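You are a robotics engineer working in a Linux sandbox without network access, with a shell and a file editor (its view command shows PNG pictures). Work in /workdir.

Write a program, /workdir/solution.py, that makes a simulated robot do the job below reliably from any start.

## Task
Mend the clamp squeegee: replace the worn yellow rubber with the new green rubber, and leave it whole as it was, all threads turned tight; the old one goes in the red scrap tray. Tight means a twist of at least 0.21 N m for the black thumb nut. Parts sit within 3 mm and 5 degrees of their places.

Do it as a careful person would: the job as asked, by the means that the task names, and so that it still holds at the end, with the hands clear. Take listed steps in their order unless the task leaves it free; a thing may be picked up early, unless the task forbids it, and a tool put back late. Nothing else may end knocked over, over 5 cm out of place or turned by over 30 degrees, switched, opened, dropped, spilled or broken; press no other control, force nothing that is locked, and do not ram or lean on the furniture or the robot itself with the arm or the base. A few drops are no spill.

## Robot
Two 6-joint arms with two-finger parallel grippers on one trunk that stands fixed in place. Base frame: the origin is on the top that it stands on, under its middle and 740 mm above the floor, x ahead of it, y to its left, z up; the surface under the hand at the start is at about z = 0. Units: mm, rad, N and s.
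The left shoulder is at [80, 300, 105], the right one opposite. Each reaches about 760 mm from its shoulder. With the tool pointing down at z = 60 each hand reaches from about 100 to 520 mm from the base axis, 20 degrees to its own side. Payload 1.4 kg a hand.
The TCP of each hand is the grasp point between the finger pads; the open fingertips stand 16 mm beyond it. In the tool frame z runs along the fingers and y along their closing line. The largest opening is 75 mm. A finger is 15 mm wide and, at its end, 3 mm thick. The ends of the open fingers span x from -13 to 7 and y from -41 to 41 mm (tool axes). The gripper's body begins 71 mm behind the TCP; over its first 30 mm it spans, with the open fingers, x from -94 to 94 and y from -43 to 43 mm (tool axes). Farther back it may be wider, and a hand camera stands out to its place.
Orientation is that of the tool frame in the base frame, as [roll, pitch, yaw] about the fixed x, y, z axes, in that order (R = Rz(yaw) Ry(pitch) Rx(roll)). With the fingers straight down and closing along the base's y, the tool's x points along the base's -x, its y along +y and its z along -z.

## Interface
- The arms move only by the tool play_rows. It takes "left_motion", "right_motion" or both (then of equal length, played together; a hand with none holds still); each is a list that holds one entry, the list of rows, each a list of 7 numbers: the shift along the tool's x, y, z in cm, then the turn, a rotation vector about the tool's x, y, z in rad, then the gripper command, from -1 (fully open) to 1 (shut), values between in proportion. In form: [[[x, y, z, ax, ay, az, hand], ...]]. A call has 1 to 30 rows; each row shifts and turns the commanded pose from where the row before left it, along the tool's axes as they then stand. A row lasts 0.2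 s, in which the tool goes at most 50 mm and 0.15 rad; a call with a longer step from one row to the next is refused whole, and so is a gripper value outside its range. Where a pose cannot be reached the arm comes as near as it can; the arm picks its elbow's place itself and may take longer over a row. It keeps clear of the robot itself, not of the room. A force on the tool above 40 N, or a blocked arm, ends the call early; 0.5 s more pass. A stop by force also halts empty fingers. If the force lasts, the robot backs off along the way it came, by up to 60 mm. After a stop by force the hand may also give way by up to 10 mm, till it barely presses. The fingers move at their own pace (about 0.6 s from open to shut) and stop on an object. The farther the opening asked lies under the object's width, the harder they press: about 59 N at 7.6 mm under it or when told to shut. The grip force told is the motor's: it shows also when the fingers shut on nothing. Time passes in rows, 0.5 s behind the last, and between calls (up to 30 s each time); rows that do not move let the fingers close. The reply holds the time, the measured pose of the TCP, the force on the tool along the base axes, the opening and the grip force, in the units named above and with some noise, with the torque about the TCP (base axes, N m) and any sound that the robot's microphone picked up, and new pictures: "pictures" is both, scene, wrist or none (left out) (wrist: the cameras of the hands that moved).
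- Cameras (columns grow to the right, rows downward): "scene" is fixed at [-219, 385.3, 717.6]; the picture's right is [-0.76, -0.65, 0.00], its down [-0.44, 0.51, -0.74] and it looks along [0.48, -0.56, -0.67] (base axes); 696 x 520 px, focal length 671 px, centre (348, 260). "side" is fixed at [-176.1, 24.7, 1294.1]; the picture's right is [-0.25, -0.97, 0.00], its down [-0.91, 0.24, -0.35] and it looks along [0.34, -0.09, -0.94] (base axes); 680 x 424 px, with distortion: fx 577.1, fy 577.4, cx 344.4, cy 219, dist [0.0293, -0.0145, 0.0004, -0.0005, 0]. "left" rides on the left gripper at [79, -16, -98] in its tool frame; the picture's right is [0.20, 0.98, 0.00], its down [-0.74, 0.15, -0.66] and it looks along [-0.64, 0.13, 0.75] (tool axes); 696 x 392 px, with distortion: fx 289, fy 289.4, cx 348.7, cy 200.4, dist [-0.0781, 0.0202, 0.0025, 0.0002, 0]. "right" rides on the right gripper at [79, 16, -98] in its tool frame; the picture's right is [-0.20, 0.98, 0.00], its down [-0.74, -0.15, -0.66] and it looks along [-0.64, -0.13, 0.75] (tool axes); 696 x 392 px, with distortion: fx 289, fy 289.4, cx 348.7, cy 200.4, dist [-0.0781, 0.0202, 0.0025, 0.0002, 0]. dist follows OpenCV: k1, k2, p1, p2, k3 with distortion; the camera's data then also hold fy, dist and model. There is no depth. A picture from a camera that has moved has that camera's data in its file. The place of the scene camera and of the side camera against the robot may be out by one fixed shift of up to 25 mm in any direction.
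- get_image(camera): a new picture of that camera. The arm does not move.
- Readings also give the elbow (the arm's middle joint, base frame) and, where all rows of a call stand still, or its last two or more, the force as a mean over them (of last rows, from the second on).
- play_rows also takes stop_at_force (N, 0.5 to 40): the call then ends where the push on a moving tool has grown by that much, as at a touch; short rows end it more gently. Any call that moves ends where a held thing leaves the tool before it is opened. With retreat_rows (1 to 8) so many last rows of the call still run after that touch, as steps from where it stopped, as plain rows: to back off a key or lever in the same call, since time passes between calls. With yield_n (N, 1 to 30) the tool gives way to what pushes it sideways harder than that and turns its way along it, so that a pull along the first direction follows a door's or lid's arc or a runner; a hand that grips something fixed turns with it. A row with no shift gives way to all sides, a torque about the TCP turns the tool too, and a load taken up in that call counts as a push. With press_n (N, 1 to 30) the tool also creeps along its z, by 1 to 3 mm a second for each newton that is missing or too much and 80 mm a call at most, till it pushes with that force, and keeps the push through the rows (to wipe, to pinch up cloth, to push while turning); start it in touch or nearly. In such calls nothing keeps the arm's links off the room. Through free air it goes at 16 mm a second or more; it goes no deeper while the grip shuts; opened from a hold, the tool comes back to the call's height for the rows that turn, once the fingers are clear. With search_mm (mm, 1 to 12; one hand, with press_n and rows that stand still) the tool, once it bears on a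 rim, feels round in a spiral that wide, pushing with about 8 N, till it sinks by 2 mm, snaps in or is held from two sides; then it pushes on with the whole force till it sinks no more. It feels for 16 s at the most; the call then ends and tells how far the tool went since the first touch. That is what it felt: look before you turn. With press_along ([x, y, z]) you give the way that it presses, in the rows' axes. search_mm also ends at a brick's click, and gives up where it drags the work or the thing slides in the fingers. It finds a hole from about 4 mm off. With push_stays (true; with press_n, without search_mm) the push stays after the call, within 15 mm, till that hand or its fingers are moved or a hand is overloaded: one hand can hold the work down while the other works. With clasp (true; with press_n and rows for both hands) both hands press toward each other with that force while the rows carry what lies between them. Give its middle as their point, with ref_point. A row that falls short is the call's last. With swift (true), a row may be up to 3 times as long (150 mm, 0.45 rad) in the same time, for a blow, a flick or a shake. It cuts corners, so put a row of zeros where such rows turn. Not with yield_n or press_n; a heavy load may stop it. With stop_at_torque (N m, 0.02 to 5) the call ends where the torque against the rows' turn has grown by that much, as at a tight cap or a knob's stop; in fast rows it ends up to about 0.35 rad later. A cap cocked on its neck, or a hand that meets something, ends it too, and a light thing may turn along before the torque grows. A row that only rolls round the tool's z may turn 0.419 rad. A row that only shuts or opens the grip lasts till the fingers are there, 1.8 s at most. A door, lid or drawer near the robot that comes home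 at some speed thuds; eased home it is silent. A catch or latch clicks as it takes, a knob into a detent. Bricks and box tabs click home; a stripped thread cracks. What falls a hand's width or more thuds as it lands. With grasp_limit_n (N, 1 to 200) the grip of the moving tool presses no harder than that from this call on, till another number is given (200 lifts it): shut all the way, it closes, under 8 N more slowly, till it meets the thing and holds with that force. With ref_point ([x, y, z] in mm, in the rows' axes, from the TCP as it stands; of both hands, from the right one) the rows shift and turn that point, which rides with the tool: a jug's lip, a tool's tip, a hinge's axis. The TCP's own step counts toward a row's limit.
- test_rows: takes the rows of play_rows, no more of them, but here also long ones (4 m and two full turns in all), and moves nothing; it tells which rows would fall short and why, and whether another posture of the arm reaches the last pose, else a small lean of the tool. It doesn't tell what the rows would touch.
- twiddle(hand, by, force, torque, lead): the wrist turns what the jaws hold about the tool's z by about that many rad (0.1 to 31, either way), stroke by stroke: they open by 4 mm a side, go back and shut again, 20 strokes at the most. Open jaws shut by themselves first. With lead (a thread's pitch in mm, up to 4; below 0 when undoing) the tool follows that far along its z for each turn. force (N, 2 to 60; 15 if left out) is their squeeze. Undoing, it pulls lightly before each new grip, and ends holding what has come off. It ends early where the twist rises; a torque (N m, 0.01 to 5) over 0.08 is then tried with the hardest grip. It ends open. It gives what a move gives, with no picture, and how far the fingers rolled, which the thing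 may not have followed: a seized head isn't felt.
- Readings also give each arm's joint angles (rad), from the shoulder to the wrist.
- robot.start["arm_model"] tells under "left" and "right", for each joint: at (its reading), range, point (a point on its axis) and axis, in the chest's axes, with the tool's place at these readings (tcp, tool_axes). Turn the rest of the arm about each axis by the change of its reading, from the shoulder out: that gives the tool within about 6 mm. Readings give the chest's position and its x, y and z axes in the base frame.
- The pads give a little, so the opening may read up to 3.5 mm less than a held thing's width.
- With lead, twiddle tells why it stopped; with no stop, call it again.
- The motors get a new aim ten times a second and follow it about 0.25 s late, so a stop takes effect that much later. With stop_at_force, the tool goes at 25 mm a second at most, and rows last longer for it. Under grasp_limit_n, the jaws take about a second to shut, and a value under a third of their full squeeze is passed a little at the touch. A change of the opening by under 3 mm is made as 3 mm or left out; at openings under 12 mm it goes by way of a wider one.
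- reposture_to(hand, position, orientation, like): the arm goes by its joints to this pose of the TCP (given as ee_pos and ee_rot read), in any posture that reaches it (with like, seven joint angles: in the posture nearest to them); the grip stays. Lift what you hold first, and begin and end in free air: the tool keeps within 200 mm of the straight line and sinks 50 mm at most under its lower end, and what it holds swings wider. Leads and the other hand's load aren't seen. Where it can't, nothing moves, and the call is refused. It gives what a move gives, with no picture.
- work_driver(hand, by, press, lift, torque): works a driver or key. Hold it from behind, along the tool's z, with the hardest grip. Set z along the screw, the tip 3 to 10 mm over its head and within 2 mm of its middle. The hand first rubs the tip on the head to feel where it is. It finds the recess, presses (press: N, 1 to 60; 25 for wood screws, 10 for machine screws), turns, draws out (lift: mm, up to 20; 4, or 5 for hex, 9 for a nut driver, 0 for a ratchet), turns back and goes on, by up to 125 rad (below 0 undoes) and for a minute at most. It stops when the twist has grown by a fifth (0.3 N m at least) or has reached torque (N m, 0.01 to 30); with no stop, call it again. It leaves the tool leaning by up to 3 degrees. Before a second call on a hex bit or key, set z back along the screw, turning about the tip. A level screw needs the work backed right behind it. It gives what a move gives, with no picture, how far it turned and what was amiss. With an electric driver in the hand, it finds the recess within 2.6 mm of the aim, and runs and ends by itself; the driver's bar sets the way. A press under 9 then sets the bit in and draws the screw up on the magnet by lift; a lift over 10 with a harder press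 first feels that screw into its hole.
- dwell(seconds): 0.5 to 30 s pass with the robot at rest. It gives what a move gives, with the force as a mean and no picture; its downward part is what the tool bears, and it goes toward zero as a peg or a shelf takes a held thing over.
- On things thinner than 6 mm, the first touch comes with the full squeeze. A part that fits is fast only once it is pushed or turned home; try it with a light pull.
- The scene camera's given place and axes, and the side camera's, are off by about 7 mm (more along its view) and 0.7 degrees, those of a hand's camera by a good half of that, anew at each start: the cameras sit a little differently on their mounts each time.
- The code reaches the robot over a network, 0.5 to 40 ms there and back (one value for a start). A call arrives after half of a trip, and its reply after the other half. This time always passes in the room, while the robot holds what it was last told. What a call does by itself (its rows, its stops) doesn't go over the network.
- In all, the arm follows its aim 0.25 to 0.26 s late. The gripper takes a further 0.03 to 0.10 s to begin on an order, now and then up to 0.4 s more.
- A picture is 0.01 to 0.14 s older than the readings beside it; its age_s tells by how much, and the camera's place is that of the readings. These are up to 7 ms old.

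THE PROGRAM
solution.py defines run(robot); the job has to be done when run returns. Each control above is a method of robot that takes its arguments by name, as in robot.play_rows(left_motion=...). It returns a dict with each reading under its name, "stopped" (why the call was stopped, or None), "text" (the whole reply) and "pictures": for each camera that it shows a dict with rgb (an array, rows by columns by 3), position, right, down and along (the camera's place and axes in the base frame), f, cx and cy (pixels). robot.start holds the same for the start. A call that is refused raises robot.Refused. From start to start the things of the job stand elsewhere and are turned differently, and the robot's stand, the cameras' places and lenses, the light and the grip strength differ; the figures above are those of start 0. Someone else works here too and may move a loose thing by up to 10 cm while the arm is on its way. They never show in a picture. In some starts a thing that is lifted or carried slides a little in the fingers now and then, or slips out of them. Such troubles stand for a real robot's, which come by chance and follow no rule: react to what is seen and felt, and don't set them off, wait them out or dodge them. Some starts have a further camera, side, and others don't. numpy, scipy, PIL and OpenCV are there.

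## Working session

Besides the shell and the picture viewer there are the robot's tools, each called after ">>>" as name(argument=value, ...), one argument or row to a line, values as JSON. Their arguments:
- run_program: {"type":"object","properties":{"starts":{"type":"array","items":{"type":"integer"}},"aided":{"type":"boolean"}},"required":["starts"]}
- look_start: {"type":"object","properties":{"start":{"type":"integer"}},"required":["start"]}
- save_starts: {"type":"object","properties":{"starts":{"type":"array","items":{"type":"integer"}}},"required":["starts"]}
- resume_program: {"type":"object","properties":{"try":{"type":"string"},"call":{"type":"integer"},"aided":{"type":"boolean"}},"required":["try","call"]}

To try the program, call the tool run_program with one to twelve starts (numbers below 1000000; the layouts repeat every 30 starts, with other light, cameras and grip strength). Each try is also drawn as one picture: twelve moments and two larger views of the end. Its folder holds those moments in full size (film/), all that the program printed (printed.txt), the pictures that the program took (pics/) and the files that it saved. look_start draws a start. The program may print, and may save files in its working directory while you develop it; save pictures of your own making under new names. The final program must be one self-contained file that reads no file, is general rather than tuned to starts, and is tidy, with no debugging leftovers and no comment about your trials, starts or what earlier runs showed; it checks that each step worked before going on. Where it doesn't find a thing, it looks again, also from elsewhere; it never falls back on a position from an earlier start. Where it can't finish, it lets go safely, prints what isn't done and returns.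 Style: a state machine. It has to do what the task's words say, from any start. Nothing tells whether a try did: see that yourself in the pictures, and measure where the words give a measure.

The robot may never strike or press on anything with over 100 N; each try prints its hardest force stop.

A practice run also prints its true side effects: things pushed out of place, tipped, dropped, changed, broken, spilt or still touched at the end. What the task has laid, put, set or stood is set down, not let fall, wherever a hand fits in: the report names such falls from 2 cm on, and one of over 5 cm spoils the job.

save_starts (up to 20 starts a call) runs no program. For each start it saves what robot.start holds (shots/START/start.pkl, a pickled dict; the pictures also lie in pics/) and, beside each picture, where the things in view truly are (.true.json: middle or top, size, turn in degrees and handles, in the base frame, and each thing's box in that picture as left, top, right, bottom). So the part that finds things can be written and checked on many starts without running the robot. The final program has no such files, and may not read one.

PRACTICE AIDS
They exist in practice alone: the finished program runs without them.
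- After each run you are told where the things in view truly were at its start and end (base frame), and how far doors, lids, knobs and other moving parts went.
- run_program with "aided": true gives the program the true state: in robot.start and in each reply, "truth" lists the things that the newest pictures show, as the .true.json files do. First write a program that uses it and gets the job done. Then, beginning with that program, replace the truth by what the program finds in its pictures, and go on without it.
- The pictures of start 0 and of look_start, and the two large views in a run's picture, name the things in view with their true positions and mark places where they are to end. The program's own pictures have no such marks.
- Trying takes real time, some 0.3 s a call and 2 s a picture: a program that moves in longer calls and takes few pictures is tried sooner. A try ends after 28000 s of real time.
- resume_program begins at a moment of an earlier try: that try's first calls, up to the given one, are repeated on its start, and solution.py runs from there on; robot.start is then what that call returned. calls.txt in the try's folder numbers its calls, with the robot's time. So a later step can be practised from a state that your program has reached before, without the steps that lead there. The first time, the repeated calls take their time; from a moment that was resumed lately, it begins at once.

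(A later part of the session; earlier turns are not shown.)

View /workdir/tmp/sc0.png

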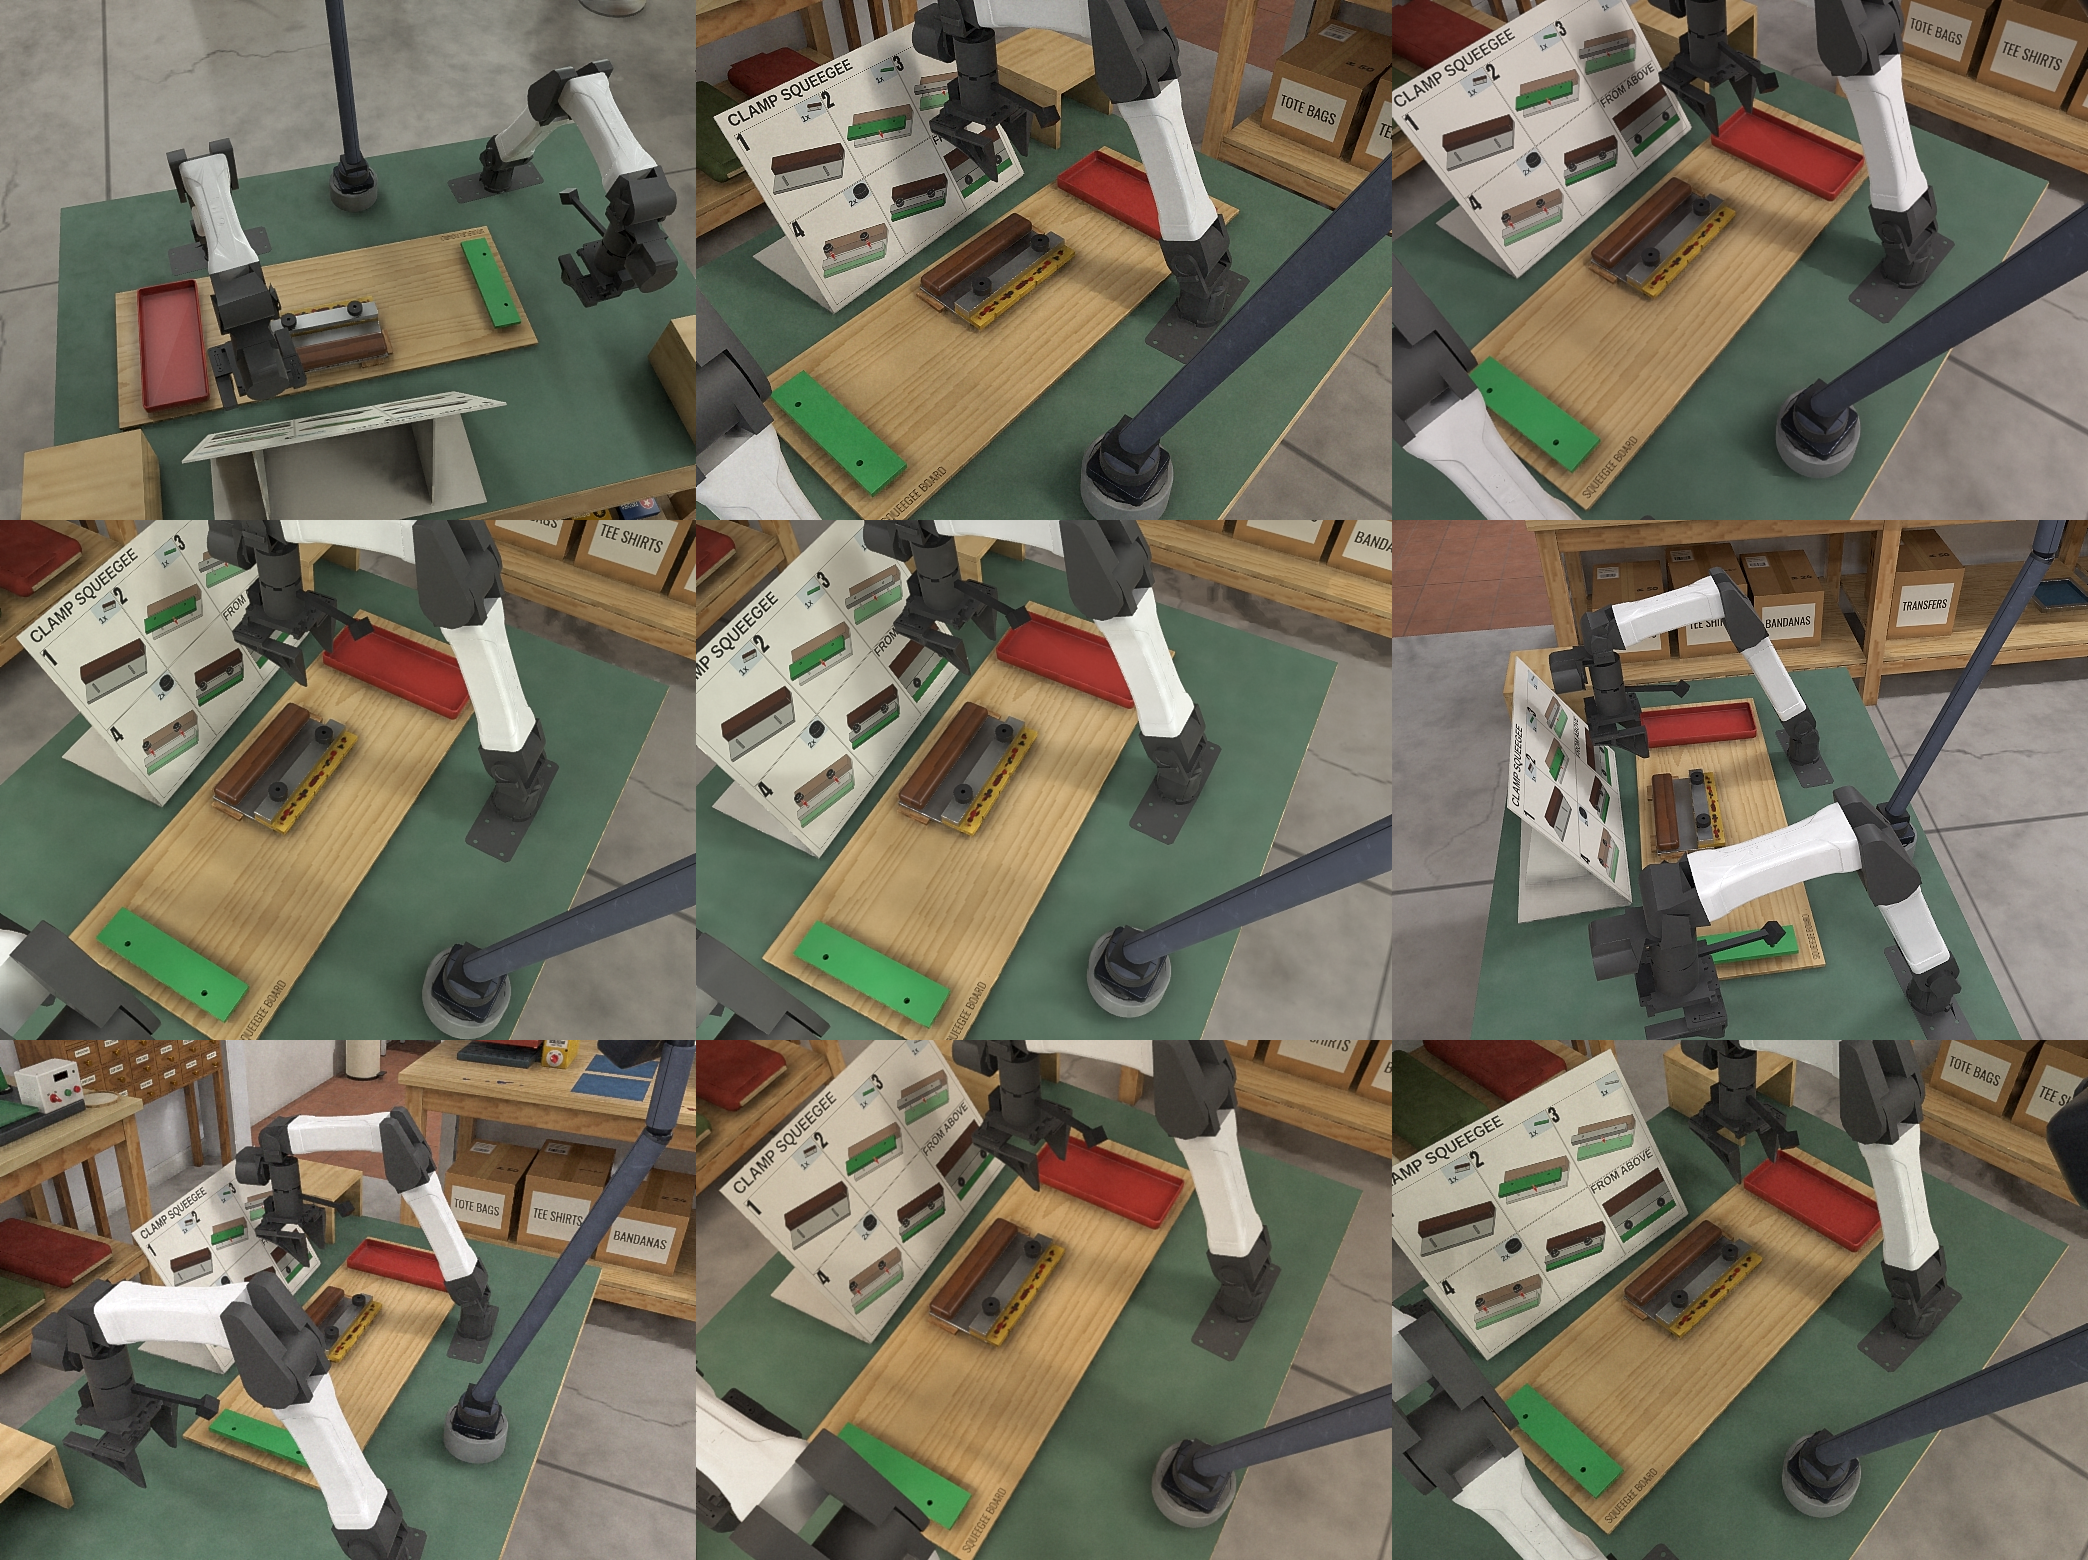

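View /workdir/tmp/sc1.png

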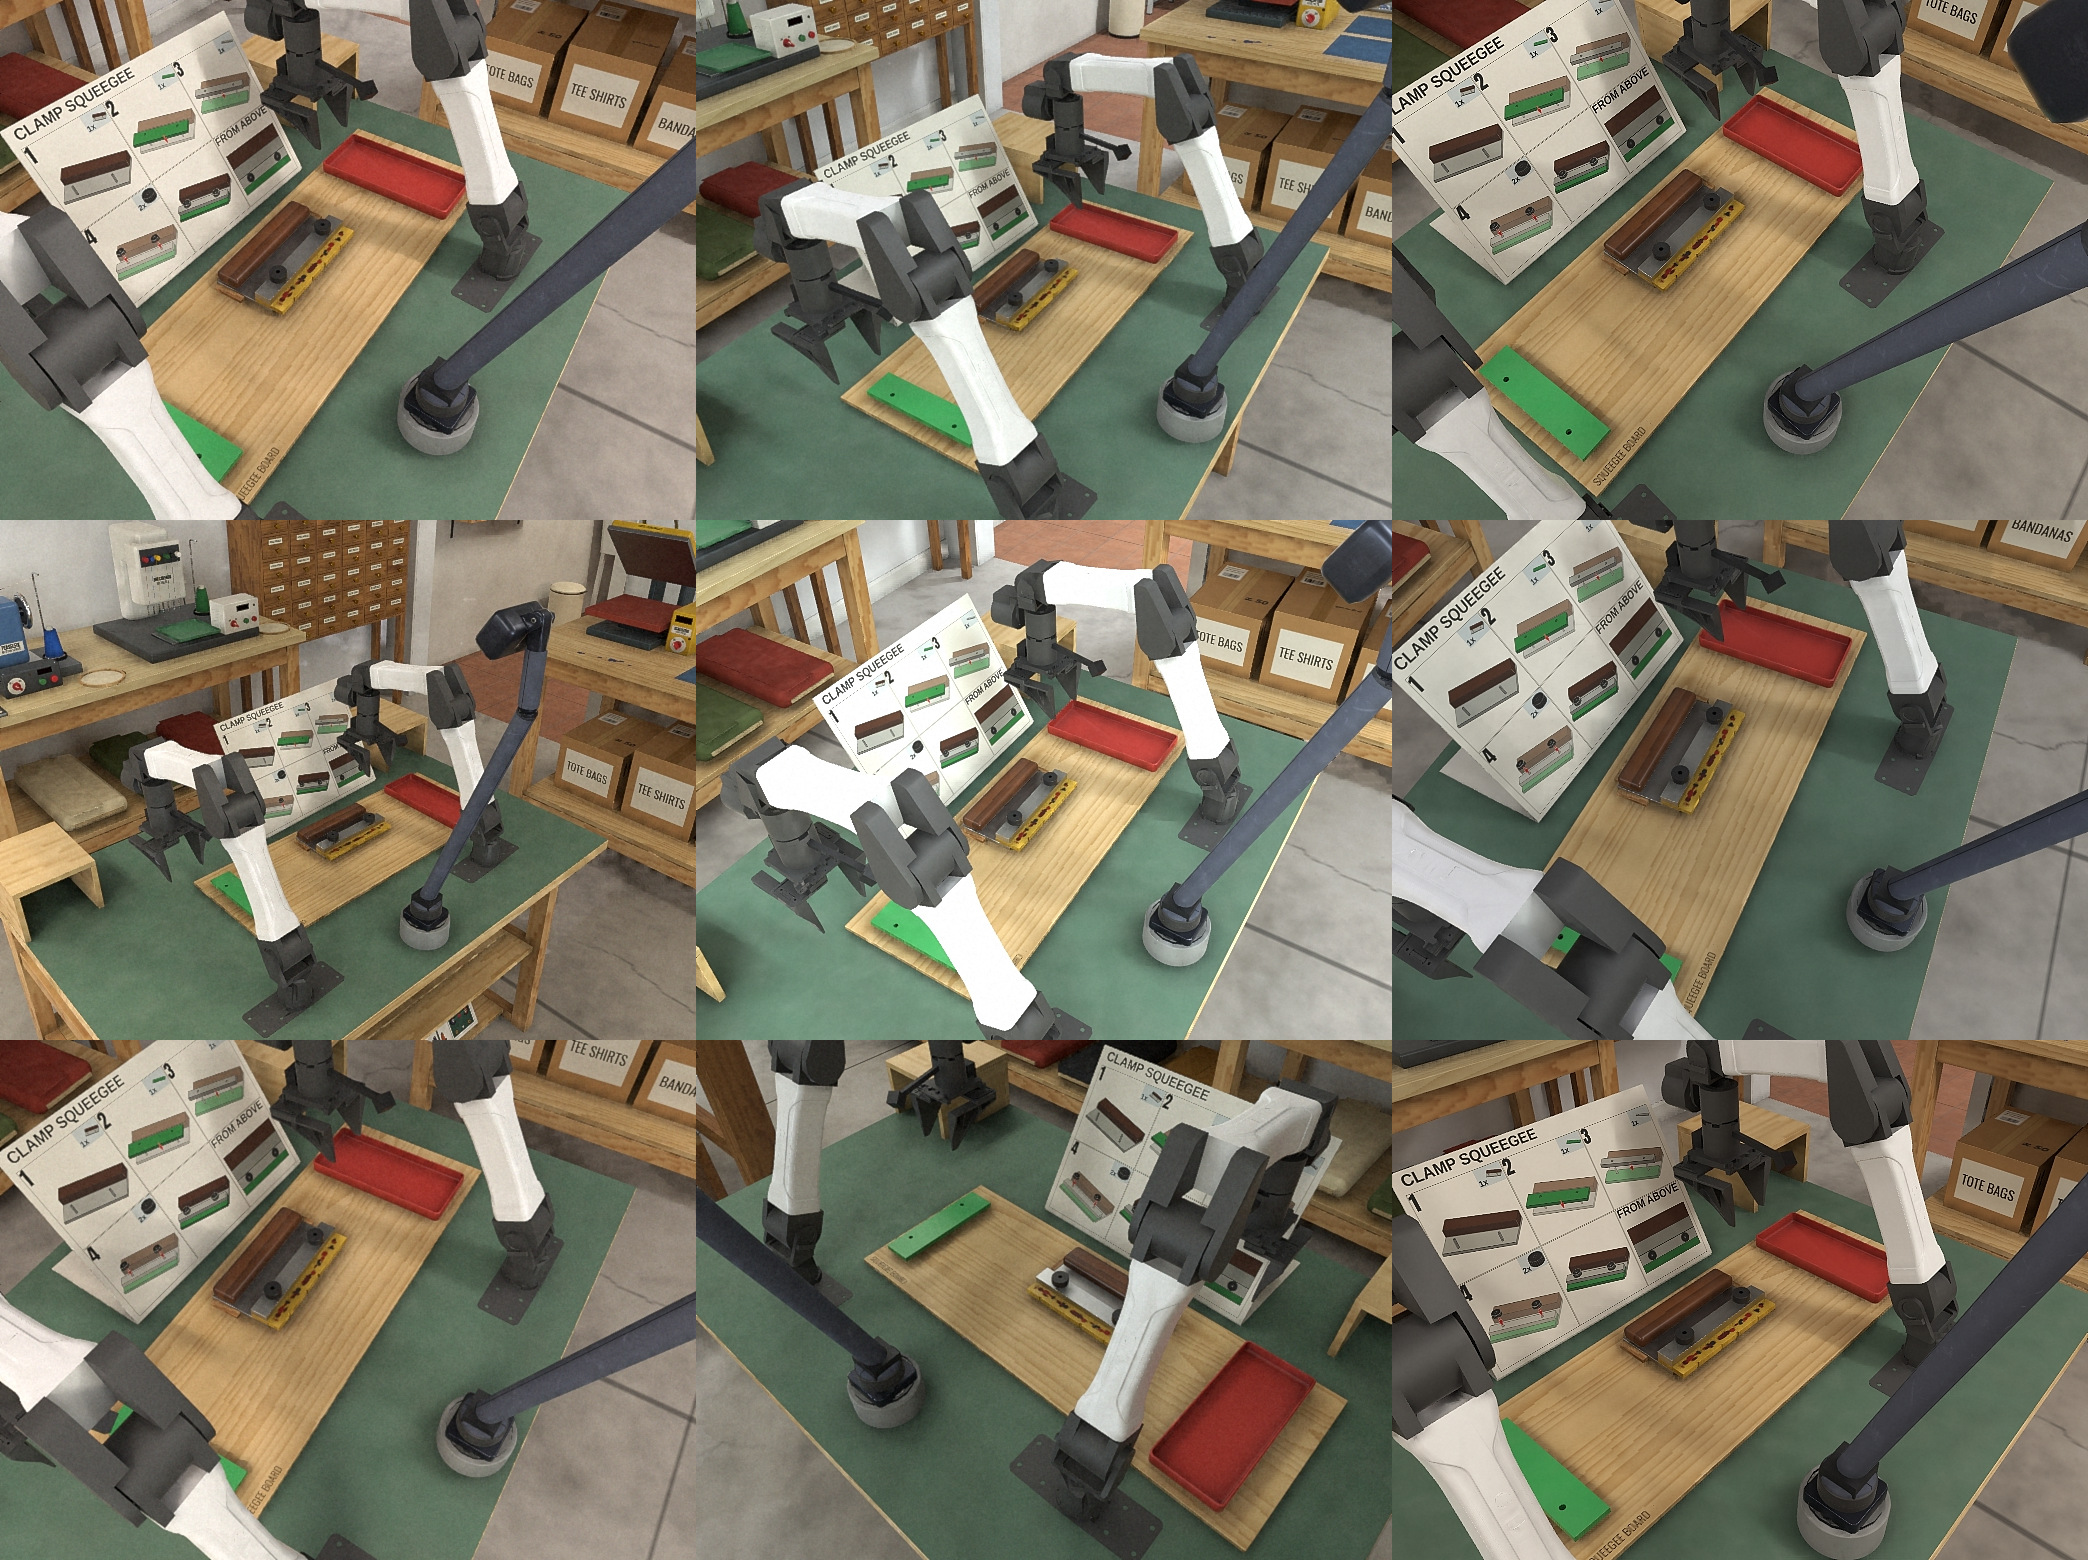

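```bash
mkdir -p /workdir/dev && cd /workdir/dev && cat > kin.py <<'E'
import numpy as np
from scipy.spatial.transform import Rotation as Rot
class Kin:
    def __init__(s, m, chest):
        s.at=np.array(m['at']); s.rng=np.array(m['range']); s.pt=np.array(m['point'])+chest; s.ax=np.array(m['axis'])
        s.tcp=np.array(m['tcp'])+chest; s.R=Rot.from_matrix(np.array(m['tool_axes']).T).as_matrix()
        s.live=[i for i in range(7) if np.linalg.norm(s.ax[i])>.5]
    def fk(s,q):
        R=np.eye(3); t=np.zeros(3); A=[];P=[]
        for i in s.live:
            a=s.ax[i]/np.linalg.norm(s.ax[i]); A.append(R@a); P.append(R@s.pt[i]+t)
            Ri=Rot.from_rotvec(a*(q[i]-s.at[i])).as_matrix()
            t=R@(s.pt[i]-Ri@s.pt[i])+t; R=R@Ri
        p=R@s.tcp+t
        J=np.array([np.r_[np.cross(a,p-c),a] for a,c in zip(A,P)]).T
        return p,R@s.R,J
    def ik(s,p,R,q=None):
        q=s.at.copy() if q is None else np.array(q,float)
        for _ in range(100):
            pp,RR,J=s.fk(q); e=np.r_[p-pp,300*Rot.from_matrix(R@RR.T).as_rotvec()]
            J[3:]*=300
            d=np.linalg.solve(J.T@J+100*np.eye(6),J.T@e); d*=min(1,.3/max(abs(d).max(),1e-9))
            q[s.live]+=d; q=np.clip(q,s.rng[:,0],s.rng[:,1])
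            if abs(d).max()<1e-5: break
        return q,np.linalg.norm(e)
def down(yaw,tilt=0):
    return (Rot.from_euler('z',yaw,degrees=True)*Rot.from_euler('y',tilt,degrees=True)).as_matrix()@np.diag([-1.,1,-1])
E
python3 - <<'E'
import pickle,numpy as np
from kin import *
np.set_printoptions(precision=2,suppress=True,linewidth=200)
s=pickle.load(open('../shots/0/start.pkl','rb'))
k=Kin(s['arm_model']['right'],np.array(s['chest position']))
for tilt in (0,15,30,-15):
  print('tilt',tilt)
  for z in (25,60,100,150,200,250):
    ok=[r for r in range(60,660,10) if k.ik(np.array([60+r,-300,z]),down(0,tilt))[1]<1]
    print(z,(min(ok),max(ok)) if ok else None)
for r in (120,200,300,400,450): print(r,k.ik(np.array([60+r,-300,50]),down(0)))
E
```

```text
tilt 0
25 (60, 460)
60 (60, 440)
100 (60, 410)
150 (100, 340)
200 None
250 None
tilt 15
25 (60, 380)
60 (60, 350)
100 (60, 290)
150 None
200 None
250 None
tilt 30
25 (60, 290)
60 (60, 240)
100 (60, 150)
150 None
200 None
250 None
tilt -15
25 (60, 530)
60 (60, 510)
100 (60, 490)
150 (70, 460)
200 (130, 400)
250 None
120 (array([ 0.  , -0.39,  0.  ,  2.44,  1.1 ,  1.57,  0.  ]), np.float64(0.0007020137626633342))
200 (array([ 0.  , -0.06,  0.  ,  2.19,  1.01,  1.57,  0.  ]), np.float64(5.8768411053542004e-05))
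300 (array([0.  , 0.31, 0.  , 1.77, 1.07, 1.57, 0.  ]), np.float64(0.00014178612339065083))
400 (array([0.  , 0.71, 0.  , 1.16, 1.27, 1.57, 0.  ]), np.float64(0.00012295554334484931))
450 (array([0.  , 1.03, 0.  , 0.58, 1.53, 1.57, 0.  ]), np.float64(0.00020340480733691755))
```

```bash
cd /workdir/dev && cat > exp1.py <<'E'
import pickle,os
np.set_printoptions(precision=2,suppress=True,linewidth=200)
LOG=[]
def pose(r,h): return np.array(r[h+'_ee_pos']),Rot.from_euler('xyz',r[h+'_ee_rot']).as_matrix()
def rows_between(p0,R0,p1,R1,g,step=25,ang=.12):
    rv=Rot.from_matrix(R0.T@R1).as_rotvec()
    n=int(max(1,np.ceil(np.linalg.norm(p1-p0)/step),np.ceil(np.linalg.norm(rv)/ang)))
    out=[];R=R0
    for i in range(n):
        out.append([*(R.T@(p1-p0)/n/10),*(rv/n),g]); R=R@Rot.from_rotvec(rv/n).as_matrix()
    return [[float(x) for x in r] for r in out]
def run(robot):
    print(os.getcwd(), os.listdir('.'))
    st={'r':robot.start}
    cmd={h:pose(robot.start,h) for h in('left','right')}
    T={t['name']:t for t in robot.start['truth'] if 'centre' in t} if isinstance(robot.start['truth'],list) else print(robot.start['truth'])
    c=np.array(T['clamp bar']['centre']); c[2]=0; yaw=T['clamp bar']['yaw']+90
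    def go(h,p,R,g=-1,pic='wrist'):
        p=np.array(p,float)
        rows=rows_between(*cmd[h],p,R,g)+[[0,0,0,0,0,0,g]]
        r=robot.play_rows(**{h+'_motion':[rows]},pictures=pic)
        cmd[h]=(p,R); pm,Rm=pose(r,h)
        print(len(LOG),h,r['time_s'],p,'err',pm-p,np.degrees(Rot.from_matrix(Rm@R.T).as_rotvec()),r[h+'_ft_force'],r[h+'_moment'],r[h+'_grip_width'],r['stopped'])
        LOG.append(r); return r
    r=go('right',c+[0,0,130],down(30,-10))
    print(r['text'])
    for i in range(3): go('right',c+[0,0,130],down(30,-10),pic='none')
    go('right',c+[-60,0,150],down(0,0))
    go('right',c+[-30,0,90],down(0,0))
    go('right',c+[0,-60,80],down(0,0))
    go('right',c+[0,-60,80],down(0,0),g=0.2)
    go('right',c+[0,-60,80],down(0,0),g=1)
    go('right',c+[0,60,80],down(30,0))
    go('right',c+[0,0,80],down(90,0))
    go('right',c+[0,-60,80],down(90,0))
    go('right',c+[0,-130,80],down(90,0))
    go('right',c+[-70,0,80],down(0,0),pic='none')
    go('right',c+[-70,0,40],down(0,-25))
    go('right',c+[-70,0,100],down(0,0),pic='none')
    go('right',[250,-380,130],down(0,0))
    g=np.array(T['new green rubber']['centre']); g[2]=0
    go('left',g+[-40,0,120],down(0,0))
    go('left',g+[0,0,60],down(0,0))
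    go('left',g+[0,90,60],down(-90,0),pic='none')
    go('left',g+[0,70,40],down(-90,-35),pic='both')
    pickle.dump(LOG,open('log.pkl','wb'))
E
cat kin.py exp1.py > ../solution.py
```

```text
(no output)
```

>>> run_program(
  starts=[0],
  aided=true,
)

```text
start 0: the program ran to its end; ended at 37 s after 21 calls; force stops 0; side effects: none; picture: runs/002_start0/film.png
truly, at the start (base frame, mm): new green rubber middle [296.0, 210.0, 22.0], turned -2.0 degrees; clamp bar middle [306.0, -115.0, 32.0], turned -92.0 degrees; black thumb nut middle [308.0, -55.0, 46.0], turned -92.0 degrees; black thumb nut middle [304.0, -175.0, 46.0], turned -92.0 degrees; worn yellow rubber middle [296.0, -115.0, 21.0], turned -92.0 degrees; red scrap tray top [277.0, -384.0, 13.0], turned -2.0 degrees; red scrap tray middle [277.0, -384.0, 20.0], turned -2.0 degrees; squeegee handle middle [343.0, -116.0, 28.0], turned -92.0 degrees; squeegee board middle [286.0, -115.0, 9.0], turned -92.0 degrees; squeegee leaflet middle [543.0, -64.0, 133.0], turned -91.0 degrees
truly, at the end (base frame, mm): new green rubber middle [296.0, 210.0, 22.0], turned -2.0 degrees; clamp bar middle [306.0, -115.0, 32.0], turned -92.0 degrees; black thumb nut middle [308.0, -55.0, 46.0], turned -92.0 degrees; black thumb nut middle [304.0, -175.0, 46.0], turned -92.0 degrees; worn yellow rubber middle [296.0, -115.0, 21.0], turned -92.0 degrees; red scrap tray top [277.0, -384.0, 13.0], turned -2.0 degrees; red scrap tray middle [277.0, -384.0, 20.0], turned -2.0 degrees; squeegee board middle [286.0, -115.0, 9.0], turned -92.0 degrees; squeegee handle middle [343.0, -116.0, 28.0], turned -92.0 degrees; squeegee leaflet middle [543.0, -64.0, 133.0], turned -91.0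 degrees
sition: [0.0, -0.0, 105.0]
chest axes: [[1.0, 0.0, 0.0], [0.0, 1.0, 0.0], [0.0, 0.0, 1.0]]
1 right 3.5 [ 306. -115.  130.] err [-1.2 -0.9 -1. ] [-0.21  0.77  0.15] [0.7, -1.4, -0.2] [0.0, 0.02, -0.01] 74.9 None
2 right 4.4 [ 306. -115.  130.] err [-1.2 -0.9 -1. ] [-0.21  0.77  0.15] [0.4, 0.1, -0.2] [-0.02, -0.01, -0.02] 74.9 None
3 right 5.3 [ 306. -115.  130.] err [-1.2 -0.9 -1. ] [-0.21  0.77  0.15] [0.4, 0.8, -0.3] [0.02, 0.02, -0.01] 74.9 None
4 right 7.0 [ 246. -115.  150.] err [ 2.  -0.8 -3.3] [-0.66  0.11 -0.03] [-0.3, -0.2, 0.3] [-0.03, 0.01, -0.03] 74.9 None
5 right 8.3 [ 276. -115.   90.] err [-0.1  1.1  3.3] [ 0.21 -0.75 -0.09] [-0.5, -0.1, -0.1] [-0.03, 0.0, -0.02] 74.9 None
6 right 9.7 [ 306. -175.   80.] err [-1.7 -1.2 -0.6] [-0.49  0.12 -0.21] [0.3, 0.3, 0.1] [-0.01, -0.02, 0.01] 74.9 None
7 right 11.0 [ 306. -175.   80.] err [-1.8 -0.7 -0.6] [-0.21  0.23  0.03] [1.8, 1.4, 0.0] [-0.03, -0.02, 0.01] 30.1 None
8 right 12.1 [ 306. -175.   80.] err [-1.9 -1.  -1. ] [-0.21  0.11  0.03] [0.4, 1.0, 0.0] [-0.01, -0.01, 0.0] 0.0 None
9 right 13.8 [306. -55.  80.] err [ 0.2 -1.   3.2] [ 0.28 -0.3  -0.69] [-0.9, -0.6, -1.5] [0.0, 0.0, -0.01] 74.9 None
10 right 16.4 [ 306. -115.   80.] err [ 0.  -0.7 -0.6] [-0.29  0.21  0.05] [1.2, -0.1, 0.4] [-0.02, 0.0, -0.01] 74.9 None
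11 right 17.7 [ 306. -175.   80.] err [-0.7 -0.3 -1. ] [-0.4   0.32  0.1 ] [0.2, 0.6, 0.3] [-0.03, -0.02, -0.01] 74.9 None
12 right 19.0 [ 306. -245.   80.] err [ 1.   1.5 -0.2] [-0.29  0.09  0.22] [0.7, 0.4, 0.5] [-0.05, -0.01, -0.03] 74.9 None
13 right 22.5 [ 236. -115.   80.] err [ 1.3  0.  -0.2] [ 0.21 -0.29  0.09] [1.0, 0.8, 0.7] [-0.01, 0.02, 0.07] 74.9 None
14 right 24.0 [ 236. -115.   40.] err [ 0.4  0.1 -0.4] [-0.24  0.42  0.27] [-0.5, 0.9, 0.3] [0.01, 0.01, 0.01] 74.9 None
15 right 25.6 [ 236. -115.  100.] err [-1.3 -0.5 -0.5] [ 0.03 -0.63  0.09] [-1.6, -0.6, 0.2] [-0.01, 0.02, -0.02] 74.9 None
16 right 28.5 [ 250. -380.  130.] err [ 1.7 -0.4 -1.9] [-0.49 -0.29  0.09] [-0.6, -0.3, -1.3] [-0.02, 0.03, -0.01] 74.9 None
17 left 30.6 [256. 210. 120.] err [3.2 0.3 0.9] [-0.38  0.12 -0.38] [1.3, -0.1, -0.3] [-0.02, 0.0, -0.02] 74.9 None
18 left 31.9 [296. 210.  60.] err [ 0.2 -0.2  2.6] [-0.49 -0.29 -0.09] [-0.3, -0.8, 0.8] [0.03, -0.02, 0.02] 74.9 None
19 left 35.5 [296. 300.  60.] err [ 0.7 -0.4 -0.1] [ 0.11 -0.02  0.01] [1.6, 0.3, 0.6] [-0.01, 0.04, 0.05] 74.9 None
20 left 37.5 [296. 280.  40.] err [2.6 1.6 2.3] [ 0.79 -0.5   0.36] [0.2, -0.5, 1.2] [0.01, 0.03, 0.01] 74.9 None
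```

```bash
cd /workdir/runs/002_start0 && ls . pics film && head -40 printed.txt && head -5 calls.txt
```

```text
.:
calls.txt
film
film.png
log.pkl
pics
printed.txt
solution.py

film:
00_0s.png
01_5s.png
02_5s.png
03_11s.png
04_16s.png
05_23s.png
06_23s.png
07_28s.png
08_36s.png
09_37s.png
10_37s.png
11_37s.png

pics:
000_left.json
000_left.png
000_right.json
000_right.png
000_scene.json
000_scene.png
000_side.json
000_side.png
001_right.json
001_right.png
006_right.json
006_right.png
007_right.json
007_right.png
008_right.json
008_right.png
009_right.json
009_right.png
011_right.json
011_right.png
012_right.json
012_right.png
013_right.json
013_right.png
015_right.json
015_right.png
016_right.json
016_right.png
019_right.json
019_right.png
021_right.json
021_right.png
023_left.json
023_left.png
024_left.json
024_left.png
027_left.json
027_left.png
027_scene.json
027_scene.png
/workdir/runs/002_start0 ['.link', 'solution.py', 'printed.txt', 'pics']
0 right 2.6 [ 306. -115.  130.] err [-1.2 -0.9 -1. ] [-0.21  0.77  0.15] [0.8, 0.2, -0.6] [-0.02, 0.0, -0.01] 74.9 None
time_s: 2.6
left_ee_pos: [395.6, 295.4, 117.2]
left_ee_rot: [-3.137, -0.021, 3.141]
left_ft_force: [0.4, -0.4, 0.7]
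left_moment: [-0.02, -0.01, 0.02]
left_grip_width: 74.9
left_grasp_force: 0.0
left_joint angles: [0.01, 0.442, 0.0, 1.318, 1.403, 1.566, 0.01]
left_elbow: [193.0, 298.9, 343.9]
right_ee_pos: [304.8, -115.9, 129.0]
right_ee_rot: [3.138, 0.161, -2.616]
right_ft_force: [0.8, 0.2, -0.6]
right_moment: [-0.02, 0.0, -0.01]
right_grip_width: 74.9
right_grasp_force: 0.0
right_joint angles: [0.637, 0.148, 0.0, 1.635, 1.199, 1.587, 0.112]
right_elbow: [107.0, -265.0, 366.0]
right joints allow a turn about the tool's z of: [1.92, -2.269]
chest position: [0.0, -0.0, 105.0]
chest axes: [[1.0, 0.0, 0.0], [0.0, 1.0, 0.0], [0.0, 0.0, 1.0]]
1 right 3.5 [ 306. -115.  130.] err [-1.2 -0.9 -1. ] [-0.21  0.77  0.15] [0.7, -1.4, -0.2] [0.0, 0.02, -0.01] 74.9 None
2 right 4.4 [ 306. -115.  130.] err [-1.2 -0.9 -1. ] [-0.21  0.77  0.15] [0.4, 0.1, -0.2] [-0.02, -0.01, -0.02] 74.9 None
3 right 5.3 [ 306. -115.  130.] err [-1.2 -0.9 -1. ] [-0.21  0.77  0.15] [0.4, 0.8, -0.3] [0.02, 0.02, -0.01] 74.9 None
4 right 7.0 [ 246. -115.  150.] err [ 2.  -0.8 -3.3] [-0.66  0.11 -0.03] [-0.3, -0.2, 0.3] [-0.03, 0.01, -0.03] 74.9 None
5 right 8.3 [ 276. -115.   90.] err [-0.1  1.1  3.3] [ 0.21 -0.75 -0.09] [-0.5, -0.1, -0.1] [-0.03, 0.0, -0.02] 74.9 None
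6 right 9.7 [ 306. -175.   80.] err [-1.7 -1.2 -0.6] [-0.49  0.12 -0.21] [0.3, 0.3, 0.1] [-0.01, -0.02, 0.01] 74.9 None
7 right 11.0 [ 306. -175.   80.] err [-1.8 -0.7 -0.6] [-0.21  0.23  0.03] [1.8, 1.4, 0.0] [-0.03, -0.02, 0.01] 30.1 None
8 right 12.1 [ 306. -175.   80.] err [-1.9 -1.  -1. ] [-0.21  0.11  0.03] [0.4, 1.0, 0.0] [-0.01, -0.01, 0.0] 0.0 None
9 right 13.8 [306. -55.  80.] err [ 0.2 -1.   3.2] [ 0.28 -0.3  -0.69] [-0.9, -0.6, -1.5] [0.0, 0.0, -0.01] 74.9 None
10 right 16.4 [ 306. -115.   80.] err [ 0.  -0.7 -0.6] [-0.29  0.21  0.05] [1.2, -0.1, 0.4] [-0.02, 0.0, -0.01] 74.9 None
11 right 17.7 [ 306. -175.   80.] err [-0.7 -0.3 -1. ] [-0.4   0.32  0.1 ] [0.2, 0.6, 0.3] [-0.03, -0.02, -0.01] 74.9 None
12 right 19.0 [ 306. -245.   80.] err [ 1.   1.5 -0.2] [-0.29  0.09  0.22] [0.7, 0.4, 0.5] [-0.05, -0.01, -0.03] 74.9 None
13 right 22.5 [ 236. -115.   80.] err [ 1.3  0.  -0.2] [ 0.21 -0.29  0.09] [1.0, 0.8, 0.7] [-0.01, 0.02, 0.07] 74.9 None
14 right 24.0 [ 236. -115.   40.] err [ 0.4  0.1 -0.4] [-0.24  0.42  0.27] [-0.5, 0.9, 0.3] [0.01, 0.01, 0.01] 74.9 None
15 right 25.6 [ 236. -115.  100.] err [-1.3 -0.5 -0.5] [ 0.03 -0.63  0.09] [-1.6, -0.6, 0.2] [-0.01, 0.02, -0.02] 74.9 None
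16 right 28.5 [ 250. -380.  130.] err [ 1.7 -0.4 -1.9] [-0.49 -0.29  0.09] [-0.6, -0.3, -1.3] [-0.02, 0.03, -0.01] 74.9 None
17 left 30.6 [256. 210. 120.] err [3.2 0.3 0.9] [-0.38  0.12 -0.38] [1.3, -0.1, -0.3] [-0.02, 0.0, -0.02] 74.9 None
18 left 31.9 [296. 210.  60.] err [ 0.2 -0.2  2.6] [-0.49 -0.29 -0.09] [-0.3, -0.8, 0.8] [0.03, -0.02, 0.02] 74.9 None
1 2.6 s play_rows
2 3.5 s play_rows
3 4.4 s play_rows
4 5.3 s play_rows
5 7.0 s play_rows
```

```bash
cd /workdir && cat > dev/mont.py <<'E'
import sys
from PIL import Image, ImageDraw
def mont(files,out,cols=3,scale=1.0,crop=None):
    ims=[Image.open(f).convert('RGB') if isinstance(f,str) else Image.fromarray(f) for f in files]
    if crop: ims=[i.crop(crop) for i in ims]
    w=int(max(i.width for i in ims)*scale);h=int(max(i.height for i in ims)*scale)
    W=Image.new('RGB',(w*min(cols,len(ims)),h*((len(ims)+cols-1)//cols)))
    for k,i in enumerate(ims):
        i=i.resize((int(i.width*scale),int(i.height*scale)),Image.LANCZOS)
        if isinstance(files[k],str): ImageDraw.Draw(i).text((4,4),files[k].split('/')[-1],fill=(255,0,255))
        W.paste(i,(w*(k%cols),h*(k//cols)))
    W.save(out)
if __name__=='__main__':
    mont(sys.argv[3:],'/workdir/tmp/m.png',int(sys.argv[1]),float(sys.argv[2]))
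E
cd runs/002_start0/pics && python3 /workdir/dev/mont.py 3 1 00[16789]_right.png 01*_right.png 021_right.png
```

```text
(no output)
```

View /workdir/tmp/m.png

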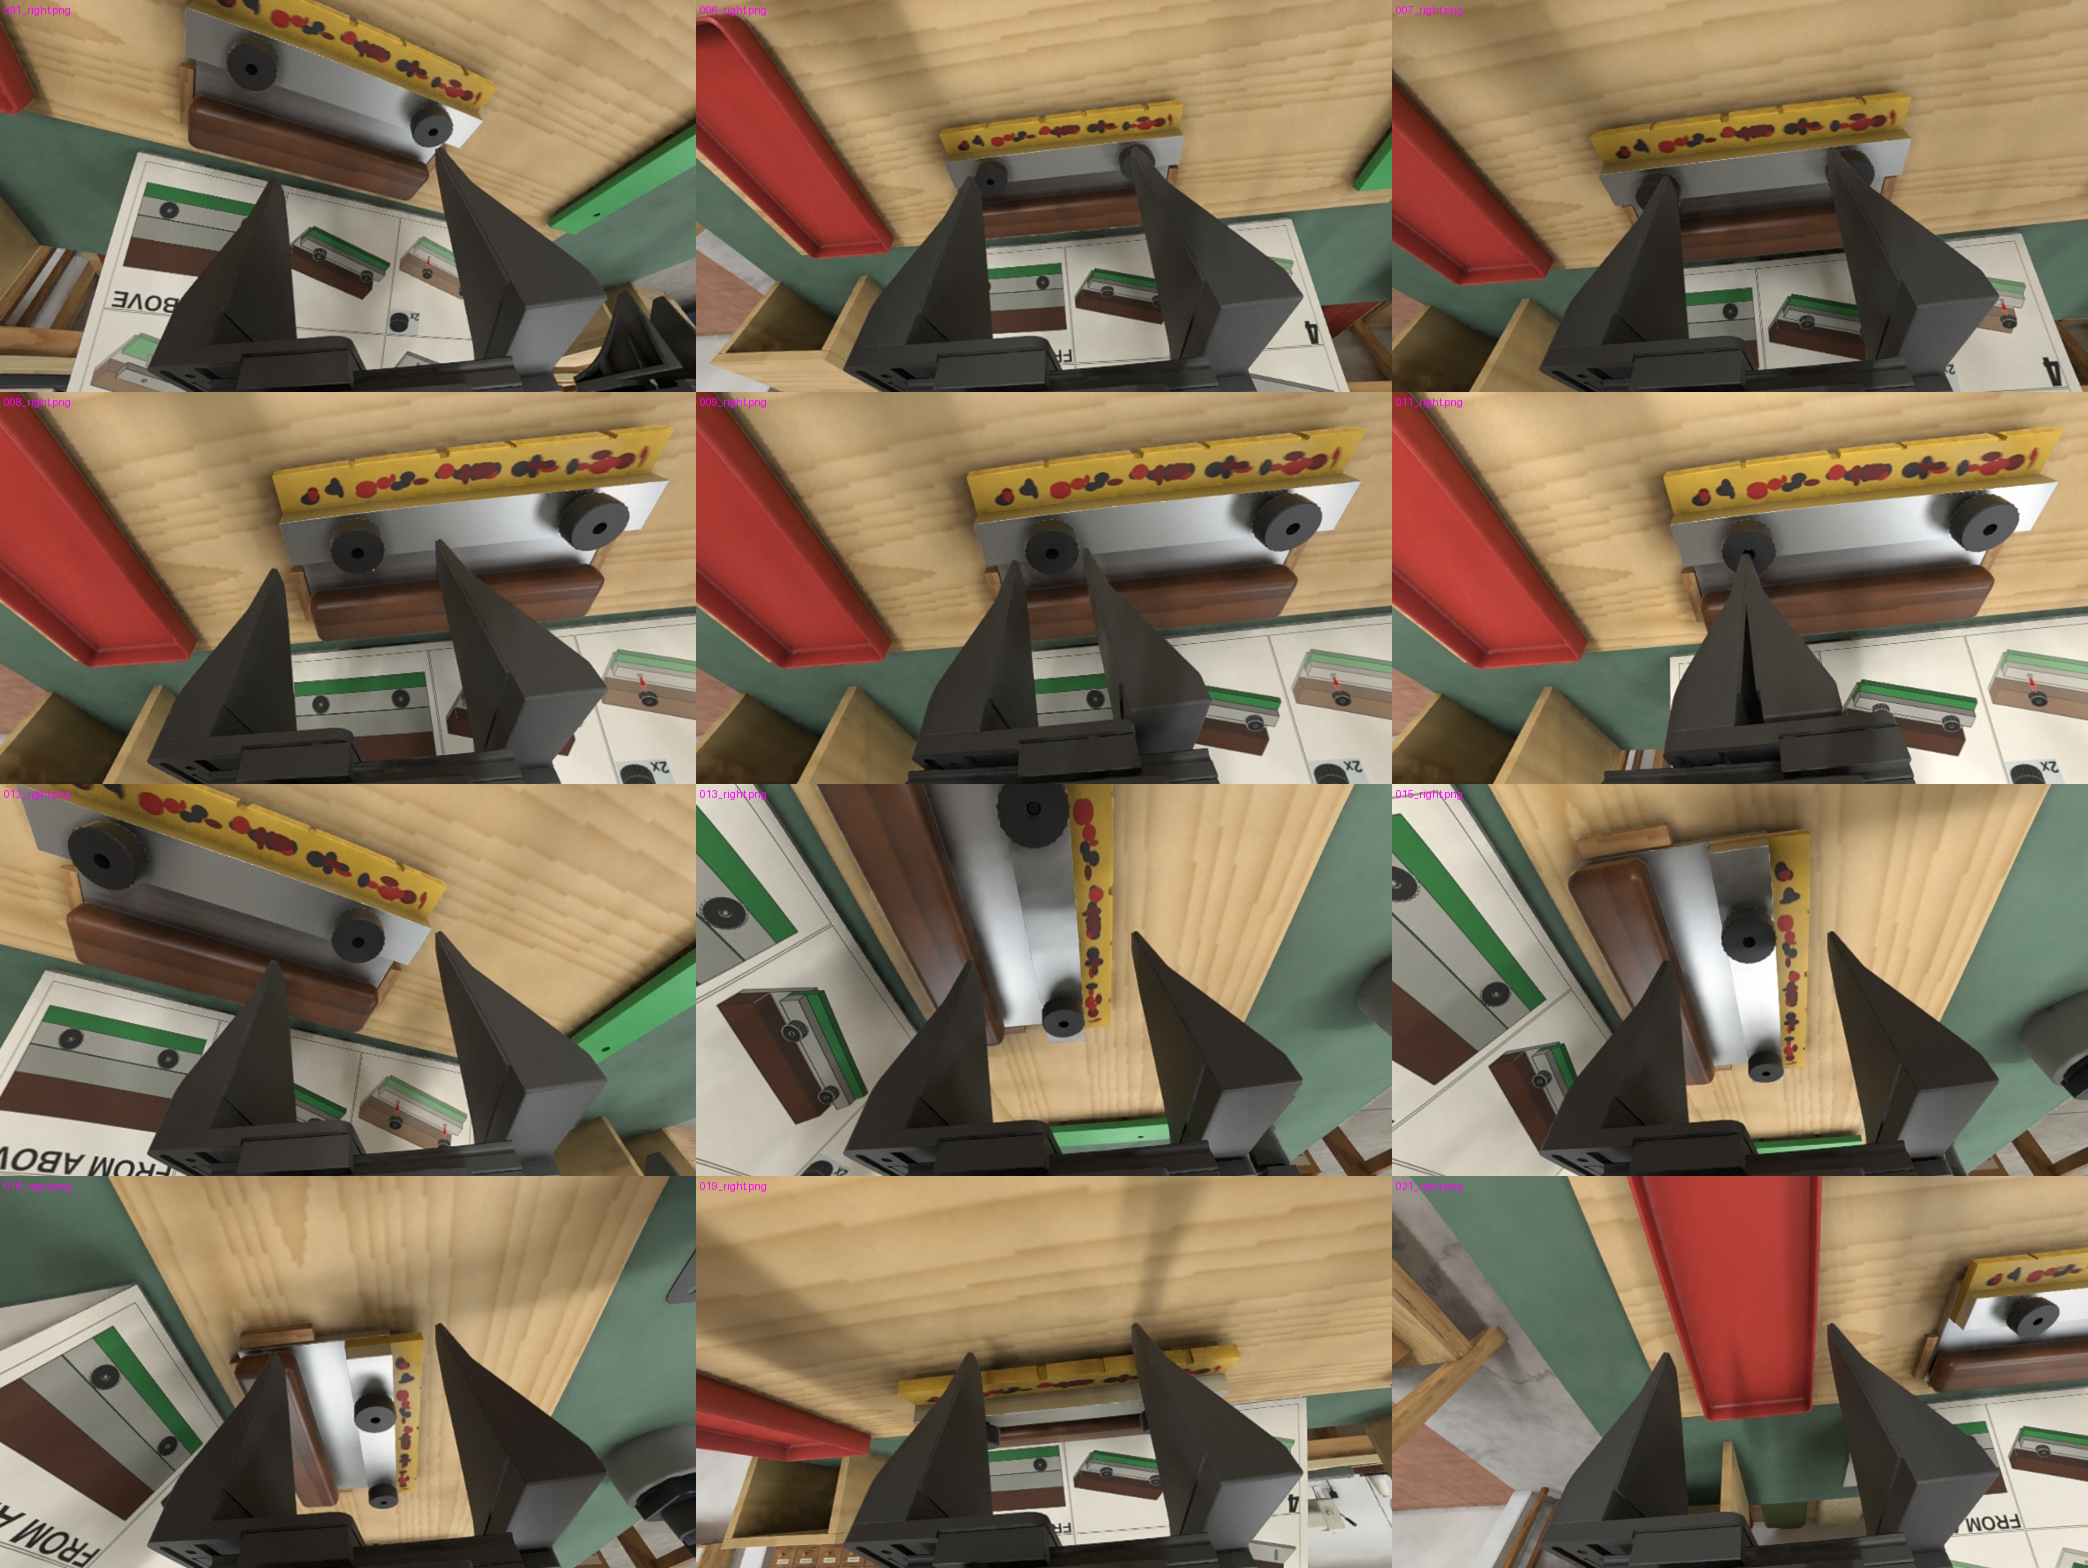

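```bash
cd /workdir/runs/002_start0/pics && python3 - <<'E'
import sys; sys.path.insert(0,'/workdir/dev')
from mont import mont
from PIL import Image
import numpy as np
def c(f,b,s): 
    i=Image.open(f).convert('RGB').crop(b); return np.array(i.resize((int(i.width*s),int(i.height*s)),Image.LANCZOS))
mont([c('015_right.png',(160,20,450,200),2.4),c('008_right.png',(260,60,450,190),3.3),c('023_left.png',(0,0,696,392),1),c('024_left.png',(0,0,696,392),1),c('027_left.png',(0,0,696,392),1),c('013_right.png',(280,0,430,90),4.6)],'/workdir/tmp/m.png',2)
E
```

```text
(no output)
```

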